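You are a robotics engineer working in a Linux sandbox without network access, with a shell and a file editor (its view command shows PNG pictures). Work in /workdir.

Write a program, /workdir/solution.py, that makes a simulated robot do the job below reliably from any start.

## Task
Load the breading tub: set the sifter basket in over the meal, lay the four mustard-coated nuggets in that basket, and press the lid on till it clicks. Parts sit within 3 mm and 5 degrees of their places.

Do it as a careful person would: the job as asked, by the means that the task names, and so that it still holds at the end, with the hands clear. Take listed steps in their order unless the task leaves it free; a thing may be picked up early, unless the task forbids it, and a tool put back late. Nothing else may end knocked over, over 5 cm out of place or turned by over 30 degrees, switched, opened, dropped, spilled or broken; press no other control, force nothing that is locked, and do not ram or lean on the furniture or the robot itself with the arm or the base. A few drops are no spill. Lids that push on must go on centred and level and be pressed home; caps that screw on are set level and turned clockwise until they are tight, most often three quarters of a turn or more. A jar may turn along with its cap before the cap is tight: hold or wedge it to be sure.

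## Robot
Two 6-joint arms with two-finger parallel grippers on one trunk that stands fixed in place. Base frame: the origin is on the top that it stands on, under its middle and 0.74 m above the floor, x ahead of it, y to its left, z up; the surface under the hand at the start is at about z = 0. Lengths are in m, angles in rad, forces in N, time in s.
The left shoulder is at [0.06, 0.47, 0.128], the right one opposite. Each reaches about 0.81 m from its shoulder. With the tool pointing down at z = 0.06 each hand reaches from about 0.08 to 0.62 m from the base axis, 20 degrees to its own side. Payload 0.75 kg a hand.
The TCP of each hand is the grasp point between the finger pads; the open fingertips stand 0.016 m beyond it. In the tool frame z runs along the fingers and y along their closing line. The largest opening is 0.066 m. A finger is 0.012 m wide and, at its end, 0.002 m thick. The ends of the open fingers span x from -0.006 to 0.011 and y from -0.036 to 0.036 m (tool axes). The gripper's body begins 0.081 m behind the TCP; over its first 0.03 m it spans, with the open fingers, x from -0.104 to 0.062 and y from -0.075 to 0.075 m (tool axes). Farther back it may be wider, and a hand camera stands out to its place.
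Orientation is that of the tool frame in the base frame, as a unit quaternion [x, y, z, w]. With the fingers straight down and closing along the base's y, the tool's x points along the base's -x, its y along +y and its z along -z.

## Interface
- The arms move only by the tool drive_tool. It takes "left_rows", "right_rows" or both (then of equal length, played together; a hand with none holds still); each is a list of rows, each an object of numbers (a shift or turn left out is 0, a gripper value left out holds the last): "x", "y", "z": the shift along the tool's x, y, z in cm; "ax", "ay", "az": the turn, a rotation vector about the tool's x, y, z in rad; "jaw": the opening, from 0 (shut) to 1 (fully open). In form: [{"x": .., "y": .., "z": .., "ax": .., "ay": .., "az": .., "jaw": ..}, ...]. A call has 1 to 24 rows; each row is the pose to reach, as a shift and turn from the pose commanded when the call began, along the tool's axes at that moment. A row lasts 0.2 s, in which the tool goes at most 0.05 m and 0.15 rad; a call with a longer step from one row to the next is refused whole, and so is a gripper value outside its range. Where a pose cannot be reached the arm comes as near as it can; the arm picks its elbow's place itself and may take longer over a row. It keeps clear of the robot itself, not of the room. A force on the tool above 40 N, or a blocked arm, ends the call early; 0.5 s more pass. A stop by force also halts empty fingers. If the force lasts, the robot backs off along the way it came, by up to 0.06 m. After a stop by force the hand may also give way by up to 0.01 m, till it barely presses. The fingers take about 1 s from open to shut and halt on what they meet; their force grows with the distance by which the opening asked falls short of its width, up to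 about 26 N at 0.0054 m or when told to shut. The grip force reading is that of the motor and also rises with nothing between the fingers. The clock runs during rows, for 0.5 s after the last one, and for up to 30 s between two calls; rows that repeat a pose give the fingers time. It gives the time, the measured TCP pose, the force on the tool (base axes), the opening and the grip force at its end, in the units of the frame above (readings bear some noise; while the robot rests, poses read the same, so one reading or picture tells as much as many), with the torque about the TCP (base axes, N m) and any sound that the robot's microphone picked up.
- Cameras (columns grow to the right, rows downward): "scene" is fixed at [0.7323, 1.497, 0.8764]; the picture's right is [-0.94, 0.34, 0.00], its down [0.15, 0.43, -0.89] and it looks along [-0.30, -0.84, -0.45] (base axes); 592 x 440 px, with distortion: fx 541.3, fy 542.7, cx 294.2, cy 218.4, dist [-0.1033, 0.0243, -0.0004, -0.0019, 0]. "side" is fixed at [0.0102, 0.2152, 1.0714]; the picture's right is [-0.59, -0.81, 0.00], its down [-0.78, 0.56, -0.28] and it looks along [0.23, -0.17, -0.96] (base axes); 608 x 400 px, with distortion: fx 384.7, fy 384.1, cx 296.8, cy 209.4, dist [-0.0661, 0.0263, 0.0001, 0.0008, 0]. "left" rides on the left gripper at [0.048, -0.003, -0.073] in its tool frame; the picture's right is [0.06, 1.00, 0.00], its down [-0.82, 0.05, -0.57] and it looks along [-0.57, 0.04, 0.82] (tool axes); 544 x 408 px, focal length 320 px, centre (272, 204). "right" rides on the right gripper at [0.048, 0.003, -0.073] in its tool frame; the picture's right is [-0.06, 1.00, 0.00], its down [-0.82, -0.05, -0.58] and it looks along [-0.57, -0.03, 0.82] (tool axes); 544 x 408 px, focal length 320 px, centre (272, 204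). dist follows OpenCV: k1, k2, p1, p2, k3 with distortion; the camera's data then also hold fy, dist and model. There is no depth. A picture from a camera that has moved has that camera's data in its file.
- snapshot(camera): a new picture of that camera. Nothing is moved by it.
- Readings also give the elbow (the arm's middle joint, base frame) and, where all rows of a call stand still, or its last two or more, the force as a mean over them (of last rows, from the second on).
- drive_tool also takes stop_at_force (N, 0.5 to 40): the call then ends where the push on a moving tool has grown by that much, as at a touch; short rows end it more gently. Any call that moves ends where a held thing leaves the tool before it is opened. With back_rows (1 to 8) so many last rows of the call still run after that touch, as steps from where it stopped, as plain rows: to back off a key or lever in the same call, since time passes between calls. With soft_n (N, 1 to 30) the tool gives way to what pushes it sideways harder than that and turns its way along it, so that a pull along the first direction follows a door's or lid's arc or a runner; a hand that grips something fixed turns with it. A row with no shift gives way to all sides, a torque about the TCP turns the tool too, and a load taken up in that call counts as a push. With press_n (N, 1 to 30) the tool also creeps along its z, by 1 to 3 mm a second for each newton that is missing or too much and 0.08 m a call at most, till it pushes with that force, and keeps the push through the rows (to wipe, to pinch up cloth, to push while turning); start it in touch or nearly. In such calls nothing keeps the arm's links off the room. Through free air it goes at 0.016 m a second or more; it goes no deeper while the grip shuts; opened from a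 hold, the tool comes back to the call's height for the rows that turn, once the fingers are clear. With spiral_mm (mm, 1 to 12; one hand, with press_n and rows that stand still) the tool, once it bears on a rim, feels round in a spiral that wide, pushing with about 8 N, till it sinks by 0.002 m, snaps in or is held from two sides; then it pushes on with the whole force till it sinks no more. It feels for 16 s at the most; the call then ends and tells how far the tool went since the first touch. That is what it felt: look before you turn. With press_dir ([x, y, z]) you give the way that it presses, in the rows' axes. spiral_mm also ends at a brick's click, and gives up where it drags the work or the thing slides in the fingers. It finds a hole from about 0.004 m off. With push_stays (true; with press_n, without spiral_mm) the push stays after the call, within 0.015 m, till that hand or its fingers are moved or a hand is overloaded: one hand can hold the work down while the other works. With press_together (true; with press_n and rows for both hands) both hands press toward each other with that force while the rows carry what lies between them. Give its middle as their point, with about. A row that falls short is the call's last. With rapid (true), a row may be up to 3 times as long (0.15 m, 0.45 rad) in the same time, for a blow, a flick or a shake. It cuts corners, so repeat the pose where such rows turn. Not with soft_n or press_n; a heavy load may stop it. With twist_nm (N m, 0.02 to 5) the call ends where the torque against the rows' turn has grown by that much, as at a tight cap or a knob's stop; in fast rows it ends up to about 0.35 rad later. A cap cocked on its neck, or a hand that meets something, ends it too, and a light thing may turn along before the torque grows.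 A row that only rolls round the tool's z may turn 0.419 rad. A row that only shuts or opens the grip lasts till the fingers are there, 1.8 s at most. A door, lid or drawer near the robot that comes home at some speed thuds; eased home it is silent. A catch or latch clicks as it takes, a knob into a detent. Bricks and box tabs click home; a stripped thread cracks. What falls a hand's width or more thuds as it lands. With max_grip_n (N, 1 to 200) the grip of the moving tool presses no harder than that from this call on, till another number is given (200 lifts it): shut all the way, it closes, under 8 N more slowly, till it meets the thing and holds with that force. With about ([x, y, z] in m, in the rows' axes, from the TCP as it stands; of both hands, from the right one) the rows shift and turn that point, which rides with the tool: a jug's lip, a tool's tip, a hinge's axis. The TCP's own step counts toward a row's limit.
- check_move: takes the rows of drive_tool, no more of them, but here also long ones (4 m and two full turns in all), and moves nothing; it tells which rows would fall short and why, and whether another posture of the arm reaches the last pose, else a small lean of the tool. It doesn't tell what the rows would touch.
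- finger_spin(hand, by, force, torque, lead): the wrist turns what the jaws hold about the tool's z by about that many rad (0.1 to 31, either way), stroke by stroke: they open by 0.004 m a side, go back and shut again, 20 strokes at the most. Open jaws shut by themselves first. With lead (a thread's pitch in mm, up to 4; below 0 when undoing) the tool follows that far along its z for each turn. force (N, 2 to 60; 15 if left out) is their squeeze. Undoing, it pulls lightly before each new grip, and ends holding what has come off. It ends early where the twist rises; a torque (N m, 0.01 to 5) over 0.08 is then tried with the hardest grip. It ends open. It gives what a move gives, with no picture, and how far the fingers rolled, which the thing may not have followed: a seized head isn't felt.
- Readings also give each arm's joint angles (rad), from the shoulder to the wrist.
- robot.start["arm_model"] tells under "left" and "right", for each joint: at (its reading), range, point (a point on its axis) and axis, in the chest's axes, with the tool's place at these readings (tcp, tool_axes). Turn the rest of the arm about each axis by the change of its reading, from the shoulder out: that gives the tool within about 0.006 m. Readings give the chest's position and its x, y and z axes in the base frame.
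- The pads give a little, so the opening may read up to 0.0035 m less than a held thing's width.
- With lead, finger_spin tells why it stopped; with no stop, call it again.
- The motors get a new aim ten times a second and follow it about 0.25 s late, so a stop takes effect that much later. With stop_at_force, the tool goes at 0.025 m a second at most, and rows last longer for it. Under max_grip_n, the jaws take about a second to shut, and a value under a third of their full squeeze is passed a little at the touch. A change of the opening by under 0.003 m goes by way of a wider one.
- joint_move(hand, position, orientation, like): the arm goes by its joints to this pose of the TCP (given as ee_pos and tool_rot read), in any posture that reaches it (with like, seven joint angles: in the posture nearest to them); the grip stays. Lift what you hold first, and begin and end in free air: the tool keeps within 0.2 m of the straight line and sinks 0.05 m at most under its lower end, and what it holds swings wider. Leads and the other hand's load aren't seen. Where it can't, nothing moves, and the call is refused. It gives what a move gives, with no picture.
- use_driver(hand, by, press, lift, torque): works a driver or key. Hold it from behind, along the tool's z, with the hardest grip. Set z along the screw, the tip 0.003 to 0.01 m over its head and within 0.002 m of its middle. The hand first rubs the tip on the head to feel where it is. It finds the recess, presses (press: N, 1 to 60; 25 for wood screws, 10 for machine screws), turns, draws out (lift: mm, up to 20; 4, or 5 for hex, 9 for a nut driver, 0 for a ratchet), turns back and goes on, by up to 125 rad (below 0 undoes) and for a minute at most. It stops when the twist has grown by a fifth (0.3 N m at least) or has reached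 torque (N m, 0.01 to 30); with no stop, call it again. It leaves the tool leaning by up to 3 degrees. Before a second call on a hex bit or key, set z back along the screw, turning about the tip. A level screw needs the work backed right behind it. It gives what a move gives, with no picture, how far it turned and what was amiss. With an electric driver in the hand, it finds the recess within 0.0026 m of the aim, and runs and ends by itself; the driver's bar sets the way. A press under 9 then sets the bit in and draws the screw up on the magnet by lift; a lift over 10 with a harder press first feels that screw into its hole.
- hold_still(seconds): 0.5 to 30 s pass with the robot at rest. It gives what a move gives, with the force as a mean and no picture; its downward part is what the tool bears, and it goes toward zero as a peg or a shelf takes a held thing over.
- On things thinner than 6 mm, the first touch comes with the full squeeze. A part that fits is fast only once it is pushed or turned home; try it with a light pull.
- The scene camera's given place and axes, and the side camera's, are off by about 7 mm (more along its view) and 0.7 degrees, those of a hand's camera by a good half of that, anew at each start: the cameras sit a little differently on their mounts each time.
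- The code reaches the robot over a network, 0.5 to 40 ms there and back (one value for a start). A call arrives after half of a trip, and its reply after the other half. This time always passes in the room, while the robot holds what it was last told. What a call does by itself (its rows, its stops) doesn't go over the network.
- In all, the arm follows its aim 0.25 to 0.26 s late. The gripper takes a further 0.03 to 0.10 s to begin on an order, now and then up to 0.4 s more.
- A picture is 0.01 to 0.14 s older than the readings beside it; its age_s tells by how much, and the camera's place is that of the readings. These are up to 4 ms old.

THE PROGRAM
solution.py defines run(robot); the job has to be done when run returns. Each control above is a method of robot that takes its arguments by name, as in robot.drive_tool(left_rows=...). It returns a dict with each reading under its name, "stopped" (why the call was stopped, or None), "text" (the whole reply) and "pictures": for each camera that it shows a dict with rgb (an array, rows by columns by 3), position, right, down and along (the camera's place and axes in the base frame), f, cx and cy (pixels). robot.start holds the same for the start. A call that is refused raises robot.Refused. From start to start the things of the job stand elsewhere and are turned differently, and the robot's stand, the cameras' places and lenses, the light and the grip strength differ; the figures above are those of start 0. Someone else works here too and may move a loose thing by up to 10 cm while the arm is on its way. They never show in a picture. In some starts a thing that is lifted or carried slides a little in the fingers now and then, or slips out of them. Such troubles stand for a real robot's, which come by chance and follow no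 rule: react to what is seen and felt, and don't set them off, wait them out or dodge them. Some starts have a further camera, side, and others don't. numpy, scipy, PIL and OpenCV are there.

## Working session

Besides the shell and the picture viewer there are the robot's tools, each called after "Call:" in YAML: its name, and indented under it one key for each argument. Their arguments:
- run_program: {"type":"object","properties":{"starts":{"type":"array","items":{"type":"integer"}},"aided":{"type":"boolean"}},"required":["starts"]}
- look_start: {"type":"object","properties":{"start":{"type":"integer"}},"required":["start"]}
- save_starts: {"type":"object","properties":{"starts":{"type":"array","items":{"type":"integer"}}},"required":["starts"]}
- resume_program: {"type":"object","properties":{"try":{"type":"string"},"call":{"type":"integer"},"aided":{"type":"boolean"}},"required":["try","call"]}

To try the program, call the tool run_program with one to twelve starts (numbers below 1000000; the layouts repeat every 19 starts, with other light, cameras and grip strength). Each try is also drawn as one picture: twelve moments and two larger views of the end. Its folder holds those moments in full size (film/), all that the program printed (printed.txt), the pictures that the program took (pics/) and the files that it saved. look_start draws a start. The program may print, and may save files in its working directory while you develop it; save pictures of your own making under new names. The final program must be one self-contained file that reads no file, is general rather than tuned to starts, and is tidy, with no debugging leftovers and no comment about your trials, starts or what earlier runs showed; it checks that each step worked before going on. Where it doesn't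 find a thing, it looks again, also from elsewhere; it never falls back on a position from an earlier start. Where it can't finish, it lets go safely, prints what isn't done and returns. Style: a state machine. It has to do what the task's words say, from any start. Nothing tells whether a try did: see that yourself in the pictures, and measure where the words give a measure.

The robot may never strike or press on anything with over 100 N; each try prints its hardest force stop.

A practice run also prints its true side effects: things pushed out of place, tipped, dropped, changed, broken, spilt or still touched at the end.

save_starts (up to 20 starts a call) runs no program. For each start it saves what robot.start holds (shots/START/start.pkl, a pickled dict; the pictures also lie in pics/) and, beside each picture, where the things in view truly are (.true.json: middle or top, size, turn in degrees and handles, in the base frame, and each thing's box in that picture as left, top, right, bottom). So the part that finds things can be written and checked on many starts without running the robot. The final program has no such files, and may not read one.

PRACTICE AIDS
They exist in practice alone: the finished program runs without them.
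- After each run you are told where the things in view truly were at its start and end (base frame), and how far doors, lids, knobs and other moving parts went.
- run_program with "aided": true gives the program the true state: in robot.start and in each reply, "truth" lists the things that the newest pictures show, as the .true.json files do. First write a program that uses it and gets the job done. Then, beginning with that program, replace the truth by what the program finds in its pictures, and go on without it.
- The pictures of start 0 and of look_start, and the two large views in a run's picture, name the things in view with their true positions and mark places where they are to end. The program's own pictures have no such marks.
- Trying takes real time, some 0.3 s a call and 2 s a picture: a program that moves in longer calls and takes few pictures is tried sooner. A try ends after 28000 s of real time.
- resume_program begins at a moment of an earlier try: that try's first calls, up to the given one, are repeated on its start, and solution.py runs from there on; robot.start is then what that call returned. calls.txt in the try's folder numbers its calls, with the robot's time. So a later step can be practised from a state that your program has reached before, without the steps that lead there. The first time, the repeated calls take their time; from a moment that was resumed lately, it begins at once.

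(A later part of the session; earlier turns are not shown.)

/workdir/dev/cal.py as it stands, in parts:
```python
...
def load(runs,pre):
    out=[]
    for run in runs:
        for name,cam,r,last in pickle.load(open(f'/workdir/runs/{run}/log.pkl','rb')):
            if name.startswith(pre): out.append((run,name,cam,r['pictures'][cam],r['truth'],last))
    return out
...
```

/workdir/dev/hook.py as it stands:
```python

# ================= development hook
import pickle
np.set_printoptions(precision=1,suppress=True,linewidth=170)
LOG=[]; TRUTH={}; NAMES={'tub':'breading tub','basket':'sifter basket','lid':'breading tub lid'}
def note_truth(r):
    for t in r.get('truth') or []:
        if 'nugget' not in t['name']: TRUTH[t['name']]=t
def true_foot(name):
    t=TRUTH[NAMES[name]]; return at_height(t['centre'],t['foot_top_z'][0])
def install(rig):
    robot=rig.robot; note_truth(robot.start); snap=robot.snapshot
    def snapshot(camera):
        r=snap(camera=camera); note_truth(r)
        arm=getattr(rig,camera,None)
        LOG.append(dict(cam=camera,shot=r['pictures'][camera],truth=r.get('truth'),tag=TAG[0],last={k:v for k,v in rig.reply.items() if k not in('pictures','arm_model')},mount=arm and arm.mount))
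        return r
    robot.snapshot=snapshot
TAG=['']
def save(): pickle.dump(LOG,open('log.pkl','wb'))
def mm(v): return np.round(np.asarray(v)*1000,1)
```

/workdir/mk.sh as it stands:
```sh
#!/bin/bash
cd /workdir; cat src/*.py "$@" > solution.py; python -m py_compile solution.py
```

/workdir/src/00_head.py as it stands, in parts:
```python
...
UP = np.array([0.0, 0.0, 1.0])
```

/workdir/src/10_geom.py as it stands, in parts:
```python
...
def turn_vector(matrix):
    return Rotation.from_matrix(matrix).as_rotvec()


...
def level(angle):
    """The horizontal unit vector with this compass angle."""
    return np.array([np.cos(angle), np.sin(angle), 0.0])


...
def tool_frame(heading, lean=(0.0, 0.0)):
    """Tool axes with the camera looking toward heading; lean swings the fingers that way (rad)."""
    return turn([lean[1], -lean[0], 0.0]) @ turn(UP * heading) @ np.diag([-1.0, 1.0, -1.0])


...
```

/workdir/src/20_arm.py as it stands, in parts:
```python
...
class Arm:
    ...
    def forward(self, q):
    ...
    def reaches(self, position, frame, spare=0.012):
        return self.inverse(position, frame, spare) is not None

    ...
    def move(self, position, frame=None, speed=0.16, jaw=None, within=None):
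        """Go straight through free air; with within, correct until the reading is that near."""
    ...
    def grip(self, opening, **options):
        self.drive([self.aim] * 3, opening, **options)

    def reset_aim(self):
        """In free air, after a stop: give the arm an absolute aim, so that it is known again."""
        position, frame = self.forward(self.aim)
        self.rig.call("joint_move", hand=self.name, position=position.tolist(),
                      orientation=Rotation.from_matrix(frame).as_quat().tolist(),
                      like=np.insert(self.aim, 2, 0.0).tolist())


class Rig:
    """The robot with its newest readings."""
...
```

View /workdir/tmp/a.png

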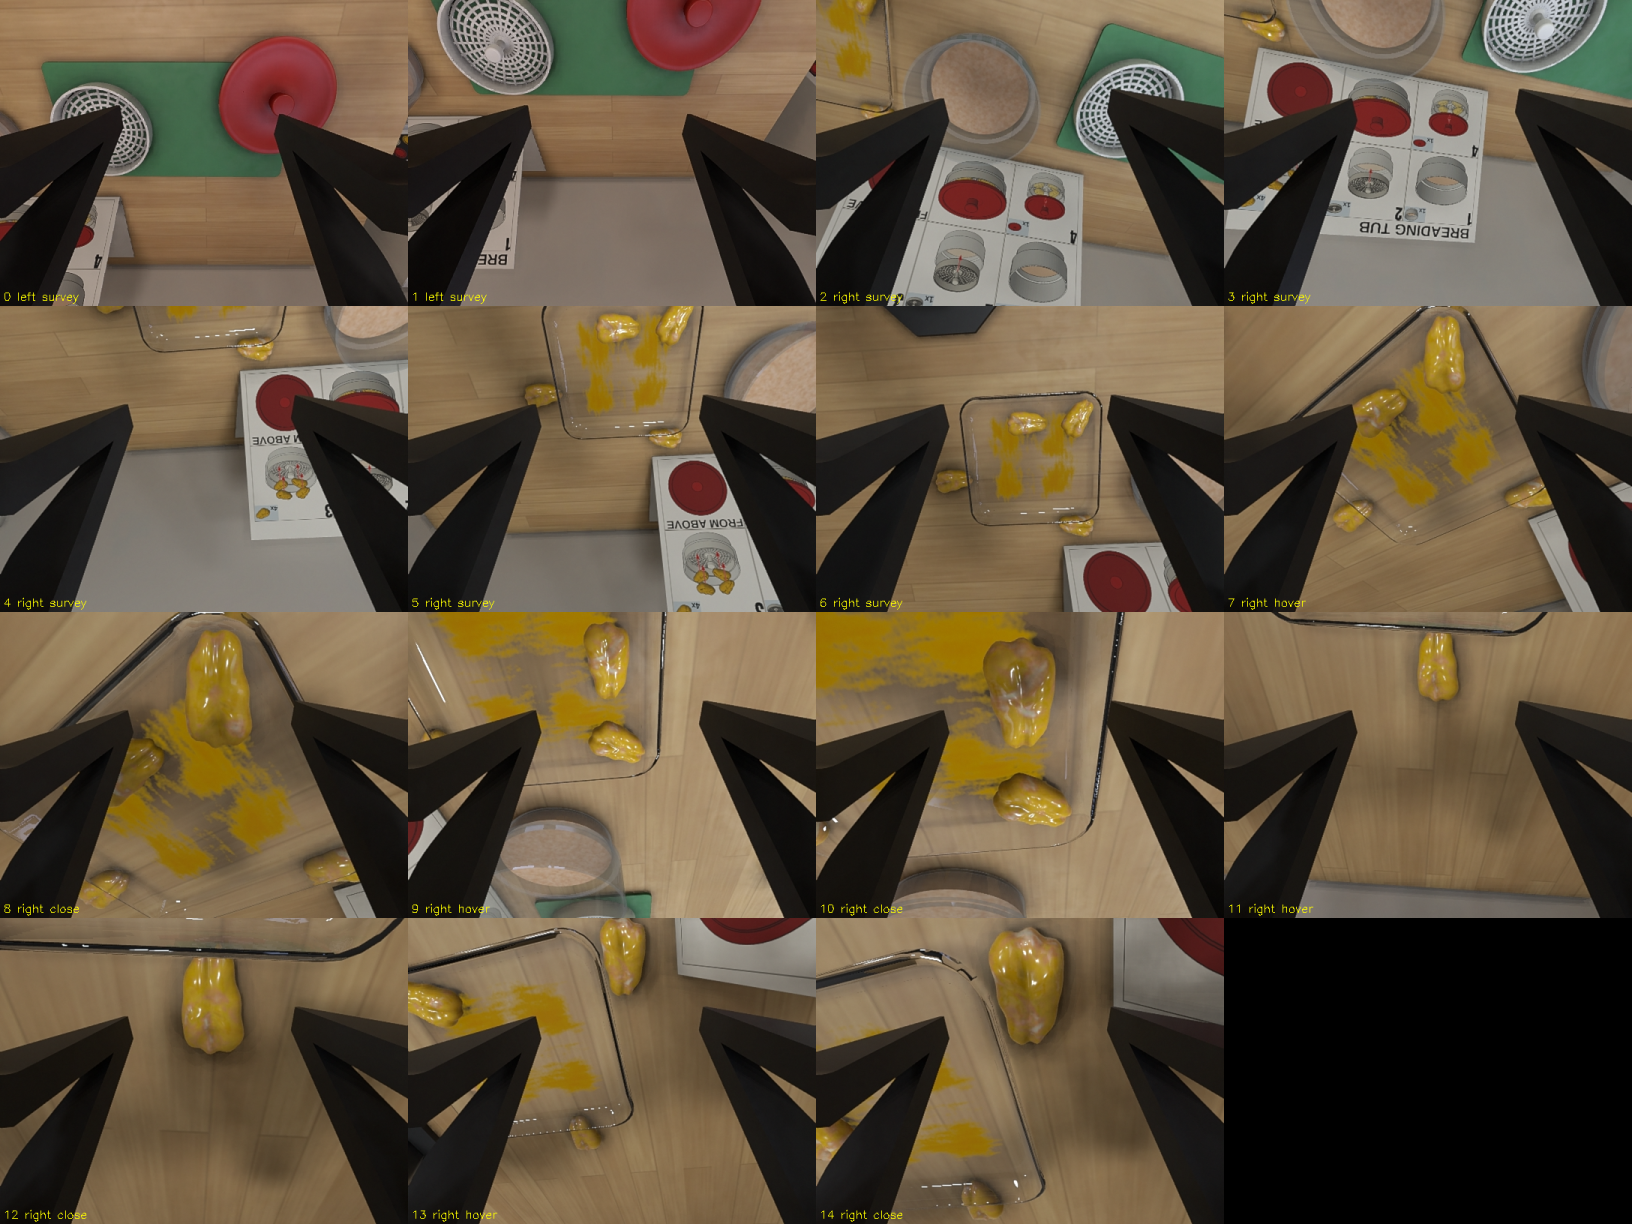

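View /workdir/runs/009_start25/film.png

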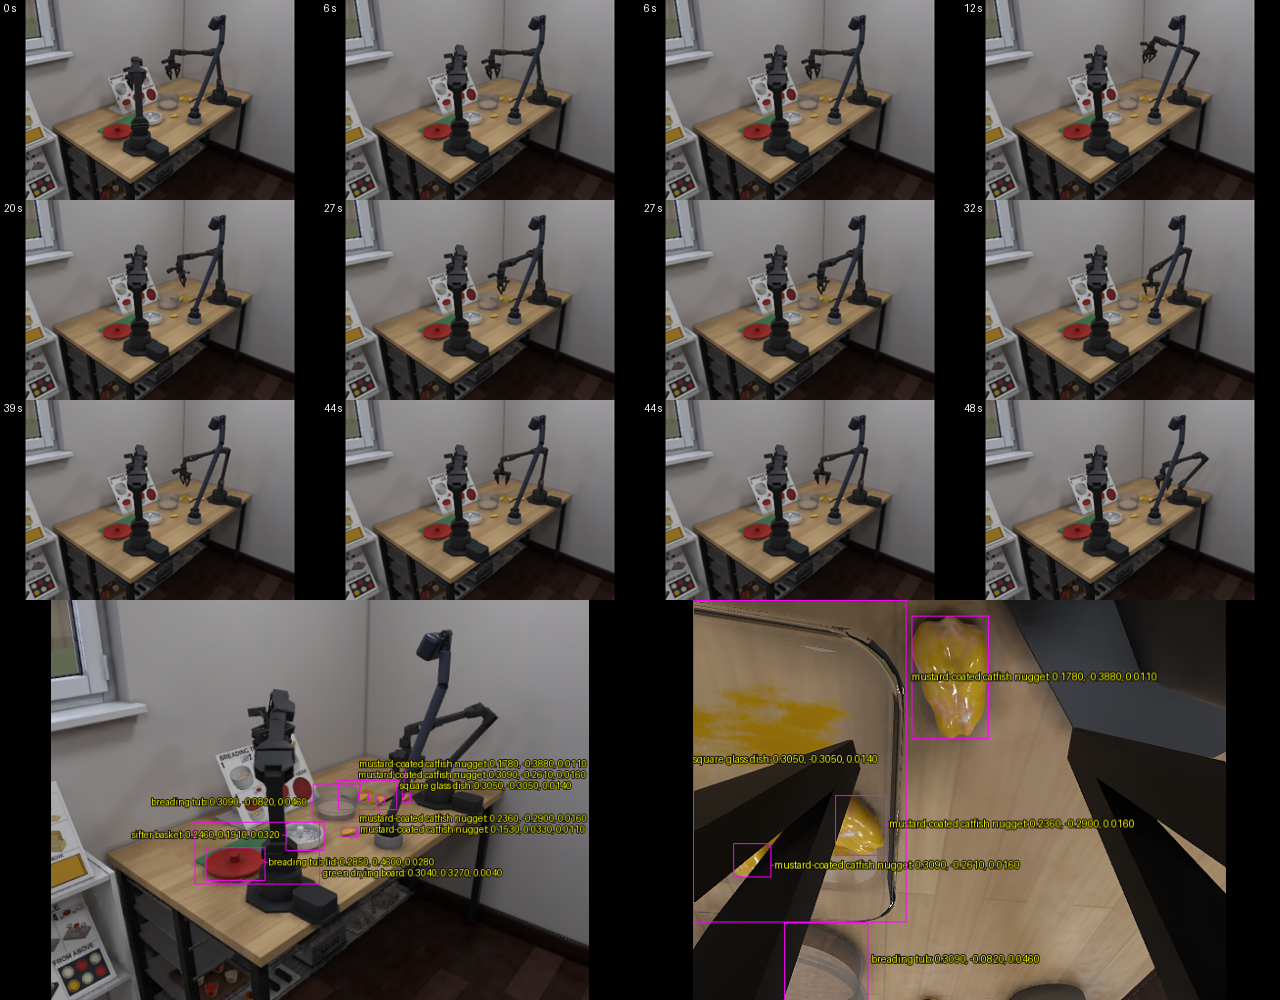

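```bash
cd /workdir; cat > dev/e5.py <<'E'
def leaning(heading, lean): return tool_frame(heading, lean*level(heading)[:2])
def check(arm,poses):
    start,axes=arm.forward(arm.aim)
    rows=[dict(zip(("x","y","z","ax","ay","az"),map(float,[*(axes.T@(p-start)*100),*turn_vector(axes.T@f)]))) for p,f in poses]
    return arm.rig.robot.check_move(**{arm.name+'_rows':rows})
def run(robot):
    rig=Rig(robot); L,R=rig.arms; R.reset_aim(); out=[]
    R.move(np.array([.25,-.44,.17]),tool_frame(0.))
    for D in (.10,.12,.14,.16,.19):
        for dh in (0,.8,1.57,2.3,2.8):
            for lean in (0,.25):
                az=.3; f=tool_frame(az+dh,-lean*level(az)[:2]); c=R.shoulder*[1,1,0]+D*level(az)
                if not R.reaches(c+UP*.018,f): print(D,dh,lean,'no ik'); continue
                ps=[(np.array([.25,-.44,.17]),tool_frame(az+dh/2)),(c+UP*.17,f)]+[(c+UP*z,f) for z in (.14,.11,.08,.05,.018)]
                r=check(R,ps); out.append((D,dh,lean,r))
                print(D,dh,lean,r['text'][:330].replace('\n',' / '))
    print(r)
    pickle.dump(out,open('chk.pkl','wb'))
E
./mk.sh dev/hook.py dev/e5.py
```

```text
(no output)
```

Call:
run_program:
  starts: [6]
  aided: true

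```text
start 6: the program ran to its end; ended at 5 s after 53 calls; force stops 0; side effects: none; picture: runs/010_start6/film.png
truly, at the start (base frame, m): breading tub middle [0.309, -0.083, 0.046], turned 3.0 degrees; sifter basket middle [0.246, 0.191, 0.032], turned -173.0 degrees; mustard-coated catfish nugget middle [0.153, 0.033, 0.011], turned -15.0 degrees; mustard-coated catfish nugget middle [0.236, -0.29, 0.016], turned 50.0 degrees; mustard-coated catfish nugget middle [0.309, -0.261, 0.016], turned 16.0 degrees; mustard-coated catfish nugget middle [0.178, -0.388, 0.011], turned 17.0 degrees; breading tub lid middle [0.285, 0.46, 0.028], turned 61.0 degrees; square glass dish middle [0.305, -0.305, 0.014], turned -90.0 degrees; green drying board middle [0.305, 0.327, 0.004], turned -89.0 degrees; breading tub leaflet middle [0.552, 0.058, 0.133], turned -90.0 degrees
truly, at the end (base frame, m): breading tub middle [0.309, -0.083, 0.046], turned 3.0 degrees; sifter basket middle [0.246, 0.191, 0.032], turned -173.0 degrees; mustard-coated catfish nugget middle [0.153, 0.033, 0.011], turned -15.0 degrees; mustard-coated catfish nugget middle [0.236, -0.29, 0.016], turned 50.0 degrees; mustard-coated catfish nugget middle [0.309, -0.261, 0.016], turned 16.0 degrees; mustard-coated catfish nugget middle [0.178, -0.388, 0.011], turned 17.0 degrees; breading tub lid middle [0.285, 0.46, 0.028], turned 61.0 degrees; square glass dish middle [0.305, -0.305, 0.014], turned -90.0 degrees; green drying board middle [0.305, 0.327, 0.004], turned -89.0 degrees; breading tub leaflet middle [0.552, 0.058, 0.133], turned -90.0 degrees
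the robot's body; short by 0.004 m and 0.0 rad; no clear posture reaches the last pose from here; it does with the tool turned by [-0.227, 0.122, 0.052] rad about the base axes)
0.16 2.3 0 right hand would fall short: row 7 (row 7: the arm would meet the robot's body; short by 0.032 m and 0.0 rad; no clear posture reaches the last pose from here; it does with the tool turned by [-0.07, 0.262, 0.0] rad about the base axes)
0.16 2.3 0.25 every row is in reach
0.16 2.8 0 every row is in reach
0.16 2.8 0.25 every row is in reach
0.19 0 0 every row is in reach
0.19 0 0.25 every row is in reach
0.19 0.8 0 every row is in reach
0.19 0.8 0.25 every row is in reach
0.19 1.57 0 every row is in reach
0.19 1.57 0.25 every row is in reach
0.19 2.3 0 every row is in reach
0.19 2.3 0.25 every row is in reach
0.19 2.8 0 every row is in reach
0.19 2.8 0.25 every row is in reach
{'stopped': None, 'text': 'every row is in reach', 'every row is in reach': '', 'truth': [{'name': 'breading tub', 'centre': [0.309, -0.083, 0.046], 'size': [0.181, 0.181, 0.092], 'yaw': 3.0, 'tilt': 0, 'foot_top_z': [0.0, 0.092]}, {'name': 'sifter basket', 'centre': [0.246, 0.191, 0.032], 'size': [0.165, 0.165, 0.048], 'yaw': -173.0, 'tilt': 0, 'foot_top_z': [0.008, 0.056]}, {'name': 'mustard-coated catfish nugget', 'centre': [0.153, 0.033, 0.011], 'size': [0.036, 0.06, 0.021], 'yaw': -15.0, 'tilt': 0, 'foot_top_z': [0.0, 0.021]}, {'name': 'mustard-coated catfish nugget', 'centre': [0.236, -0.29, 0.016], 'size': [0.036, 0.06, 0.021], 'yaw': 50.0, 'tilt': 0, 'foot_top_z': [0.005, 0.026]}, {'name': 'mustard-coated catfish nugget', 'centre': [0.309, -0.261, 0.016], 'size': [0.036, 0.06, 0.021], 'yaw': 16.0, 'tilt': 0, 'foot_top_z': [0.005, 0.026]}, {'name': 'mustard-coated catfish nugget', 'centre': [0.178, -0.388,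 0.011], 'size': [0.036, 0.06, 0.021], 'yaw': 17.0, 'tilt': 0, 'foot_top_z': [0.0, 0.021]}, {'name': 'breading tub lid', 'centre': [0.285, 0.46, 0.028], 'size': [0.195, 0.195, 0.04], 'yaw': 61.0, 'tilt': 0, 'foot_top_z': [0.008, 0.048]}, {'name': 'square glass dish', 'centre': [0.305, -0.305, 0.014], 'size': [0.21, 0.21, 0.028], 'yaw': -90.0, 'tilt': 0, 'foot_top_z': [0.0, 0.028]}, {'name': 'green drying board', 'centre': [0.305, 0.327, 0.004], 'size': [0.41, 0.215, 0.008], 'yaw': -89.0, 'tilt': 0, 'foot_top_z': [0.0, 0.008]}, {'name': 'breading tub leaflet', 'centre': [0.552, 0.058, 0.133], 'size': [0.42, 0.193, 0.265], 'yaw': -90.0, 'tilt': 0, 'foot_top_z': [0.0, 0.265]}], 'pictures': {}}
```

```bash
cd /workdir; python - <<'E'
import pickle,re
for D,dh,lean,r in pickle.load(open('runs/010_start6/chk.pkl','rb')):
    t=r['text']; m=re.search(r'short: (rows? [^(]*)\(.*?: ([^;]*);.*?short by ([\d.]+)',t)
    print(D,dh,lean,m.groups() if m else t[:30],end=' | ' if lean==0 else '\n')
E
```

```text
0.1 0 0 ('row 5, 6, 7 ', "the arm would meet the robot's body", '0.025') | 0.1 0 0.25 ('row 5, 6, 7 ', "the arm would meet the robot's body", '0.025')
0.1 0.8 0 ('row 5, 6, 7 ', "the arm would meet the robot's body", '0.03') | 0.1 0.8 0.25 ('row 5, 6, 7 ', "the arm would meet the robot's body", '0.032')
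0.1 1.57 0 ('row 4, 5, 6, 7 ', "the arm would meet the robot's body", '0.007') | 0.1 1.57 0.25 ('row 4, 5, 6, 7 ', "the arm would meet the robot's body", '0.005')
0.1 2.3 0 ('row 5, 6, 7 ', "the arm would meet the robot's body", '0.023') | 0.1 2.3 0.25 ('row 5, 6, 7 ', "the arm would meet the robot's body", '0.018')
0.1 2.8 0 ('row 5, 6, 7 ', "the arm would meet the robot's body", '0.022') | 0.1 2.8 0.25 ('row 5, 6, 7 ', "the arm would meet the robot's body", '0.023')
0.12 0 0 ('row 5, 6, 7 ', "the arm would meet the robot's body", '0.022') | 0.12 0 0.25 ('row 5, 6, 7 ', "the arm would meet the robot's body", '0.02')
0.12 0.8 0 ('row 5, 6, 7 ', "the arm would meet the robot's body", '0.023') | 0.12 0.8 0.25 ('row 5, 6, 7 ', "the arm would meet the robot's body", '0.016')
0.12 1.57 0 ('row 5, 6, 7 ', "the arm would meet the robot's body", '0.023') | 0.12 1.57 0.25 ('row 5, 6, 7 ', "the arm would meet the robot's body", '0.014')
0.12 2.3 0 ('row 5, 6, 7 ', "the arm would meet the robot's body", '0.023') | 0.12 2.3 0.25 ('row 5, 6, 7 ', "the arm would meet the robot's body", '0.018')
0.12 2.8 0 ('row 5, 6, 7 ', "the arm would meet the robot's body", '0.011') | 0.12 2.8 0.25 ('row 5, 6, 7 ', "the arm would meet the robot's body", '0.017')
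0.14 0 0 every row is in reach | 0.14 0 0.25 every row is in reach
0.14 0.8 0 ('row 5, 6, 7 ', "the arm would meet the robot's body", '0.023') | 0.14 0.8 0.25 ('row 5, 6, 7 ', "the arm would meet the robot's body", '0.015')
0.14 1.57 0 ('row 5, 6, 7 ', "the arm would meet the robot's body", '0.02') | 0.14 1.57 0.25 ('row 5, 6, 7 ', "the arm would meet the robot's body", '0.011')
0.14 2.3 0 ('row 5, 6, 7 ', "the arm would meet the robot's body", '0.004') | 0.14 2.3 0.25 ('row 6, 7 ', "the arm would meet the robot's body", '0.023')
0.14 2.8 0 ('row 7 ', "the arm would meet the robot's body", '0.031') | 0.14 2.8 0.25 every row is in reach
0.16 0 0 every row is in reach | 0.16 0 0.25 every row is in reach
0.16 0.8 0 ('row 6, 7 ', "the arm would meet the robot's body", '0.017') | 0.16 0.8 0.25 ('row 7 ', "the arm would meet the robot's body", '0.01')
0.16 1.57 0 ('row 6, 7 ', "the arm would meet the robot's body", '0.028') | 0.16 1.57 0.25 ('row 6, 7 ', "the arm would meet the robot's body", '0.004')
0.16 2.3 0 ('row 7 ', "the arm would meet the robot's body", '0.032') | 0.16 2.3 0.25 every row is in reach
0.16 2.8 0 every row is in reach | 0.16 2.8 0.25 every row is in reach
0.19 0 0 every row is in reach | 0.19 0 0.25 every row is in reach
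0.19 0.8 0 every row is in reach | 0.19 0.8 0.25 every row is in reach
0.19 1.57 0 every row is in reach | 0.19 1.57 0.25 every row is in reach
0.19 2.3 0 every row is in reach | 0.19 2.3 0.25 every row is in reach
0.19 2.8 0 every row is in reach | 0.19 2.8 0.25 every row is in reach
```

```bash
cd /workdir; cat > dev/e5.py <<'E'
import re
def check(arm,poses):
    start,axes=arm.forward(arm.aim)
    rows=[dict(zip(("x","y","z","ax","ay","az"),map(float,[*(axes.T@(p-start)*100),*turn_vector(axes.T@f)]))) for p,f in poses]
    return arm.rig.robot.check_move(**{arm.name+'_rows':rows})
def run(robot):
    rig=Rig(robot); L,R=rig.arms; R.reset_aim(); out=[]
    R.move(np.array([.28,-.44,.17]),tool_frame(0.))
    for jaw in (.066,.044):
      R.grip(jaw)
      for az,z in ((0,.018),(.2,.018),(.6,.018),(1.,.018),(.2,.06),(.2,.12)):
        line=[]
        for dh,lean in ((0,0),(0,.4),(0,.7),(.8,0),(1.57,0),(1.57,.4),(2.8,0),(2.8,.4)):
            f=tool_frame(az+dh,-lean*level(az)[:2]); c=lambda D:R.shoulder*[1,1,0]+D*level(az)+UP*z
            r=check(R,[(np.array([.28,-.44,.17]),tool_frame((az+dh)/2)),(c(.24),f),(c(.07),f)])
            m=re.search(r'short: (rows? [^(]*)\(.*?: ([^;]*);.*?short by ([\d.]+)',r['text'])
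            D=m and .07+float(m[3]); out.append((jaw,az,z,dh,lean,D,r['text']))
            line.append('%.3f%s'%(D,'' if 'body' in m[2] and m[1]=='row 3 ' else '*') if m else 'free')
        print(jaw,az,z,*line)
    pickle.dump(out,open('chk.pkl','wb'))
E
./mk.sh dev/hook.py dev/e5.py
```

```text
(no output)
```

Call:
run_program:
  starts: [6]
  aided: true

```text
start 6: the program ran to its end; ended at 7 s after 101 calls; force stops 0; side effects: none; picture: runs/011_start6/film.png
truly, at the start (base frame, m): breading tub middle [0.309, -0.083, 0.046], turned 3.0 degrees; sifter basket middle [0.246, 0.191, 0.032], turned -173.0 degrees; mustard-coated catfish nugget middle [0.153, 0.033, 0.011], turned -15.0 degrees; mustard-coated catfish nugget middle [0.236, -0.29, 0.016], turned 50.0 degrees; mustard-coated catfish nugget middle [0.309, -0.261, 0.016], turned 16.0 degrees; mustard-coated catfish nugget middle [0.178, -0.388, 0.011], turned 17.0 degrees; breading tub lid middle [0.285, 0.46, 0.028], turned 61.0 degrees; square glass dish middle [0.305, -0.305, 0.014], turned -90.0 degrees; green drying board middle [0.305, 0.327, 0.004], turned -89.0 degrees; breading tub leaflet middle [0.552, 0.058, 0.133], turned -90.0 degrees
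truly, at the end (base frame, m): breading tub middle [0.309, -0.083, 0.046], turned 3.0 degrees; sifter basket middle [0.246, 0.191, 0.032], turned -173.0 degrees; mustard-coated catfish nugget middle [0.153, 0.033, 0.011], turned -15.0 degrees; mustard-coated catfish nugget middle [0.236, -0.29, 0.016], turned 50.0 degrees; mustard-coated catfish nugget middle [0.309, -0.261, 0.016], turned 16.0 degrees; mustard-coated catfish nugget middle [0.178, -0.388, 0.011], turned 17.0 degrees; breading tub lid middle [0.285, 0.46, 0.028], turned 61.0 degrees; square glass dish middle [0.305, -0.305, 0.014], turned -90.0 degrees; green drying board middle [0.305, 0.327, 0.004], turned -89.0 degrees; breading tub leaflet middle [0.552, 0.058, 0.133], turned -90.0 degrees
0.066 0 0.018 0.137 0.119 0.115 0.172 0.171 0.151 0.160 0.132
0.066 0.2 0.018 0.138 0.120 0.116 0.176 0.173 0.155 0.160 0.128
0.066 0.6 0.018 0.134 0.117 0.114 0.178 0.179 0.158 0.086* 0.091*
0.066 1.0 0.018 0.140 0.120 0.118 0.164 0.176 0.154 0.091* 0.097*
0.066 0.2 0.06 0.129 0.129 0.131 0.163 0.164 0.154 0.140 0.127
0.066 0.2 0.12 free free free 0.098 0.100 0.087 free free
0.044 0 0.018 0.140 0.120 0.116 0.163 0.160 0.141 0.160 0.132
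0.044 0.2 0.018 0.141 0.123 0.118 0.168 0.163 0.144 0.160 0.126
0.044 0.6 0.018 0.139 0.122 0.119 0.171 0.168 0.149 0.086* 0.091*
0.044 1.0 0.018 0.141 0.123 0.119 0.160 0.164 0.144 0.091* 0.097*
0.044 0.2 0.06 0.131 0.130 0.132 0.155 0.154 0.144 0.137 0.125
0.044 0.2 0.12 0.075 0.078 0.075 0.089 0.088 0.085 free free
```

```bash
cd /workdir && ls && ls src dev runs && cat src/00_head.py src/10_geom.py src/20_arm.py
```

```text
__pycache__
dev
mk.sh
mont.py
pics
runs
shots
show.py
solution.py
src
start0
tmp
dev:
base.py
c1.py
c2.py
c3.py
c4.py
cal.py
cal_bl.py
cal_f.py
cal_tub.py
cal_tub2.py
e1.py
e2.py
e3.py
e4.py
e5.py
f1.py
hook.py
k1.py
kin.py
lib.py
n0.py
t1.py
v1.py
v2.py
v3.py
v4.py

runs:
002_start0
003_start0
004_start0
004_start14
004_start6
005_start4
006_start6
007_start6
008_start6
009_start19
009_start21
009_start22
009_start25
009_start29
009_start33
009_start35
009_start36
010_start6
011_start6

src:
00_head.py
10_geom.py
20_arm.py
30_vision.py
"""Load the breading tub: basket in, four nuggets in the basket, lid pressed on.

The arms' readings lie some millimetres and degrees off the truth, so all fine work is
measured in the hand cameras, relative to the fingers or to the tub. One hand carries a round
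part while the other hand's camera watches it go in.
"""
import itertools
from dataclasses import dataclass, field

import cv2
import numpy as np
from scipy import ndimage, signal
from scipy.spatial.transform import Rotation

UP = np.array([0.0, 0.0, 1.0])


class Setback(Exception):
    """A step went wrong in a way that calls for a fresh look and another try."""


# ---------------------------------------------------------------- geometry

def turn(vector):
    return Rotation.from_rotvec(vector).as_matrix()


def turn_vector(matrix):
    return Rotation.from_matrix(matrix).as_rotvec()


def norm(vector):
    return float(np.linalg.norm(vector))


def unit(vector):
    return np.asarray(vector, float) / max(norm(vector), 1e-12)


def wrap(angle):
    return (angle + np.pi) % (2 * np.pi) - np.pi


def level(angle):
    """The horizontal unit vector with this compass angle."""
    return np.array([np.cos(angle), np.sin(angle), 0.0])


def bearing(vector):
    return float(np.arctan2(vector[1], vector[0]))


def at_height(point, z):
    return np.array([point[0], point[1], z])


def apart(a, b):
    """Horizontal distance."""
    return norm(np.asarray(a)[:2] - np.asarray(b)[:2])


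def angle_between(a, b):
    return float(np.arctan2(norm(np.cross(a, b)), np.dot(a, b)))


def aligning(a, b):
    """The least rotation that takes direction a to direction b."""
    return turn(unit(np.cross(a, b)) * angle_between(a, b))


def tool_frame(heading, lean=(0.0, 0.0)):
    """Tool axes with the camera looking toward heading; lean swings the fingers that way (rad)."""
    return turn([lean[1], -lean[0], 0.0]) @ turn(UP * heading) @ np.diag([-1.0, 1.0, -1.0])


def heading_and_lean(frame):
    swing = aligning(-UP, frame[:, 2])
    vector = turn_vector(swing)
    return bearing(-(swing.T @ frame)[:, 0]), np.array([-vector[1], vector[0]])


# ---------------------------------------------------------------- arms

JOINTS = [0, 1, 3, 4, 5, 6]           # the moving ones among an arm's seven readings
FLANGE = np.array([[0.0, 0.0, 1.0], [0.0, 1.0, 0.0], [-1.0, 0.0, 0.0]])
OPENING = 0.066


class Arm:
    """One arm. Its joints stick within a band round their aim, so each is aimed past its goal."""

    def __init__(self, rig, name):
        self.rig, self.name = rig, name
        model = rig.robot.start["arm_model"][name]
        points = np.array(model["point"])
        self.shoulder = points[1] + rig.robot.start["chest position"]
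        self.side = np.sign(model["axis"][0][2])
        self.upper = norm(points[3] - points[1])
        self.fore = norm(points[5] - points[3])
        self.hand = norm(model["tcp"] - points[5])
        rise = np.arctan2((points[3] - points[1])[2],
                          (points[3] - points[1]) @ level(self.side * model["at"][0]))
        self.crook = np.pi / 2 - model["at"][1] - rise
        self.limits = np.array(model["range"])[JOINTS] + [0.06, -0.06]
        self.limits[4, 0] = 0.2       # stay off the wrist's singular pose
        self.learnt = np.zeros((2, 6))
        self.aim = self.joints - self.band(self.joints).mean(0)
        self.mount = np.zeros(3)      # the camera's offset from its given place, in its own axes

    def reading(self, key):
        return np.array(self.rig.reply[f"{self.name}_{key}"], float)

    @property
    def position(self):
        return self.reading("ee_pos")

    @property
    def frame(self):
        return Rotation.from_quat(self.reading("tool_rot")).as_matrix()

    @property
    def joints(self):
        return self.reading("joint angles")[JOINTS]

    @property
    def width(self):
        return float(self.reading("width"))

    def azimuth(self, point):
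        return bearing(point - self.shoulder)

    def forward(self, q):
        rise = np.pi / 2 - self.crook - q[1]
        slope = np.pi / 2 - q[1] - q[2]
        out = level(self.side * q[0])
        wrist = (self.shoulder + self.upper * (np.cos(rise) * out + np.sin(rise) * UP)
                 + self.fore * (np.cos(slope) * out + np.sin(slope) * UP))
        frame = (Rotation.from_euler("ZY", [self.side * q[0], -slope]) * Rotation.from_euler(
            "XYX", [self.side * q[3], q[4], self.side * q[5]])).as_matrix() @ FLANGE
        return wrist + self.hand * frame[:, 2], frame

    def inverse(self, position, frame, spare=0.004):
        """Joint angles for a pose, or None if it isn't in reach with this much to spare."""
        span = position - self.hand * frame[:, 2] - self.shoulder
        length = norm(span)
        if not 0.1 + spare < length < self.upper + self.fore - spare:
            return None
        lift = np.arccos((self.upper**2 + length**2 - self.fore**2) / (2 * self.upper * length))
        inner = np.arccos((self.upper**2 + self.fore**2 - length**2) / (2 * self.upper * self.fore))
        rise = np.arctan2(span[2], norm(span[:2])) + lift
        slope = rise + inner - np.pi
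        forearm = Rotation.from_euler("ZY", [bearing(span), -slope]).as_matrix()
        a, b, c = Rotation.from_matrix(forearm.T @ frame @ FLANGE.T).as_euler("XYX")
        q = np.array([self.side * bearing(span), np.pi / 2 - self.crook - rise,
                      rise - slope + self.crook, self.side * a, b, self.side * c])
        inside = np.all(q > self.limits[:, 0] + 5 * spare) and np.all(q < self.limits[:, 1] - 5 * spare)
        return q if inside and abs(a) < 1.7 else None

    def reaches(self, position, frame, spare=0.012):
        return self.inverse(position, frame, spare) is not None

    def band(self, q):
        """How far each joint rests from its aim after rising (row 0) and after falling (row 1)."""
        elbow = self.upper * np.sin(q[1] + self.crook)
        hand = self.hand * np.sin(q[1] + q[2] + q[4])
        rising = [-5, 2 + 25 * elbow, 2, -3, -4 + 35 * hand, -6]
        falling = [5, 18 + 80 * elbow + 30 * hand, 20 + 60 * hand, 3, 70 * hand, 6]
        return np.array([rising, falling]) / 1000 + self.learnt

    def drive(self, aims, jaw=None, **options):
        """Run one row for each set of joint aims; returns why it was stopped, if it was."""
        start, axes = self.forward(self.aim)
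        rows = []
        for aim in aims:
            position, frame = self.forward(aim)
            values = [*(axes.T @ (position - start) * 100), *turn_vector(axes.T @ frame)]
            rows.append(dict(zip(("x", "y", "z", "ax", "ay", "az"), map(float, values))))
            if jaw is not None:
                rows[-1]["jaw"] = float(np.clip(jaw / OPENING, 0, 1))
        stopped = self.rig.call("drive_tool", **{f"{self.name}_rows": rows}, **options)["stopped"]
        self.aim = aims[-1]
        if stopped:
            self.aim = self.joints - self.band(self.joints).mean(0)
        return stopped

    def route(self, position, frame, speed):
        """Joint angles along a straight line, eased at both ends; the wrist rolls the free way."""
        ends = []
        for point, axes in ((self.position, self.frame), (position, frame)):
            heading, lean = heading_and_lean(axes)
            wrist = point - self.hand * axes[:, 2]
            ends.append(np.r_[point, self.azimuth(wrist) + wrap(heading - self.azimuth(wrist)), lean])
        change = ends[1] - ends[0]
        count = 1 + int(np.ceil(max(norm(change[:3]) / (speed * 0.2), norm(change[3:]) / 0.1)))
        steps = np.minimum(np.minimum(np.arange(1, count + 2), np.arange(count + 1, 0, -1)), 2.0)
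        path = []
        for share in np.cumsum(steps) / steps.sum():
            way = ends[0] + share * change
            path.append(self.inverse(way[:3], tool_frame(way[3], way[4:]), 0.002))
        if path[-1] is None:
            raise Setback(f"the {self.name} hand can't reach {np.round(position, 3)}")
        return [q for q in path if q is not None]

    def follow(self, path, jaw=None, learn=True, **options):
        """Lead the joints along a path, each aimed beyond it by its friction."""
        for first in range(0, len(path), 10):
            before = self.joints
            q, aim, aims, way = before, self.aim, [], np.zeros(6)
            for goal in path[first:first + 10]:
                moves = np.abs(goal - q) > 0.0008
                way = np.where(moves, np.sign(goal - q), way)
                band = self.band(goal)
                ahead = np.where(moves, goal - np.where(way > 0, band[0], band[1]), aim)
                (p0, r0), (p1, r1) = self.forward(aim), self.forward(ahead)
                parts = int(np.ceil(max(norm(p1 - p0) / 0.045, norm(turn_vector(r0.T @ r1)) / 0.135, 0.1)))
                aims += [aim + (ahead - aim) * (i + 1) / parts for i in range(parts)]
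                q, aim = np.where(moves, goal, q), ahead
            for i in range(0, len(aims), 24):
                stopped = self.drive(aims[i:i + 24], jaw, **options)
                if stopped:
                    return stopped
            if learn:
                miss = np.clip(self.joints - q, -0.012, 0.012)
                self.learnt[0] += np.where(way > 0, 0.8 * miss, 0)
                self.learnt[1] += np.where(way < 0, 0.8 * miss, 0)
        return None

    def move(self, position, frame=None, speed=0.16, jaw=None, within=None):
        """Go straight through free air; with within, correct until the reading is that near."""
        frame = self.frame if frame is None else frame
        for _ in range(5 if within else 1):
            stopped = self.follow(self.route(position, frame, speed), jaw)
            miss = self.position - position
            if stopped or norm(miss) > 0.03:
                raise Setback(f"the {self.name} hand was stopped ({stopped or 'fell short'})")
            if within and norm(miss * [1, 1, 0.5]) < within:
                break

    def grip(self, opening, **options):
        self.drive([self.aim] * 3, opening, **options)

    def reset_aim(self):
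        """In free air, after a stop: give the arm an absolute aim, so that it is known again."""
        position, frame = self.forward(self.aim)
        self.rig.call("joint_move", hand=self.name, position=position.tolist(),
                      orientation=Rotation.from_matrix(frame).as_quat().tolist(),
                      like=np.insert(self.aim, 2, 0.0).tolist())


class Rig:
    """The robot with its newest readings."""

    def __init__(self, robot):
        self.robot, self.reply = robot, robot.start
        self.left, self.right = Arm(self, "left"), Arm(self, "right")
        self.arms = (self.left, self.right)

    def call(self, control, **arguments):
        try:
            self.reply = getattr(self.robot, control)(**arguments)
        except self.robot.Refused as refusal:
            raise Setback(f"{control} was refused: {refusal}") from refusal
        return self.reply

    def other(self, arm):
        return self.right if arm is self.left else self.left
```

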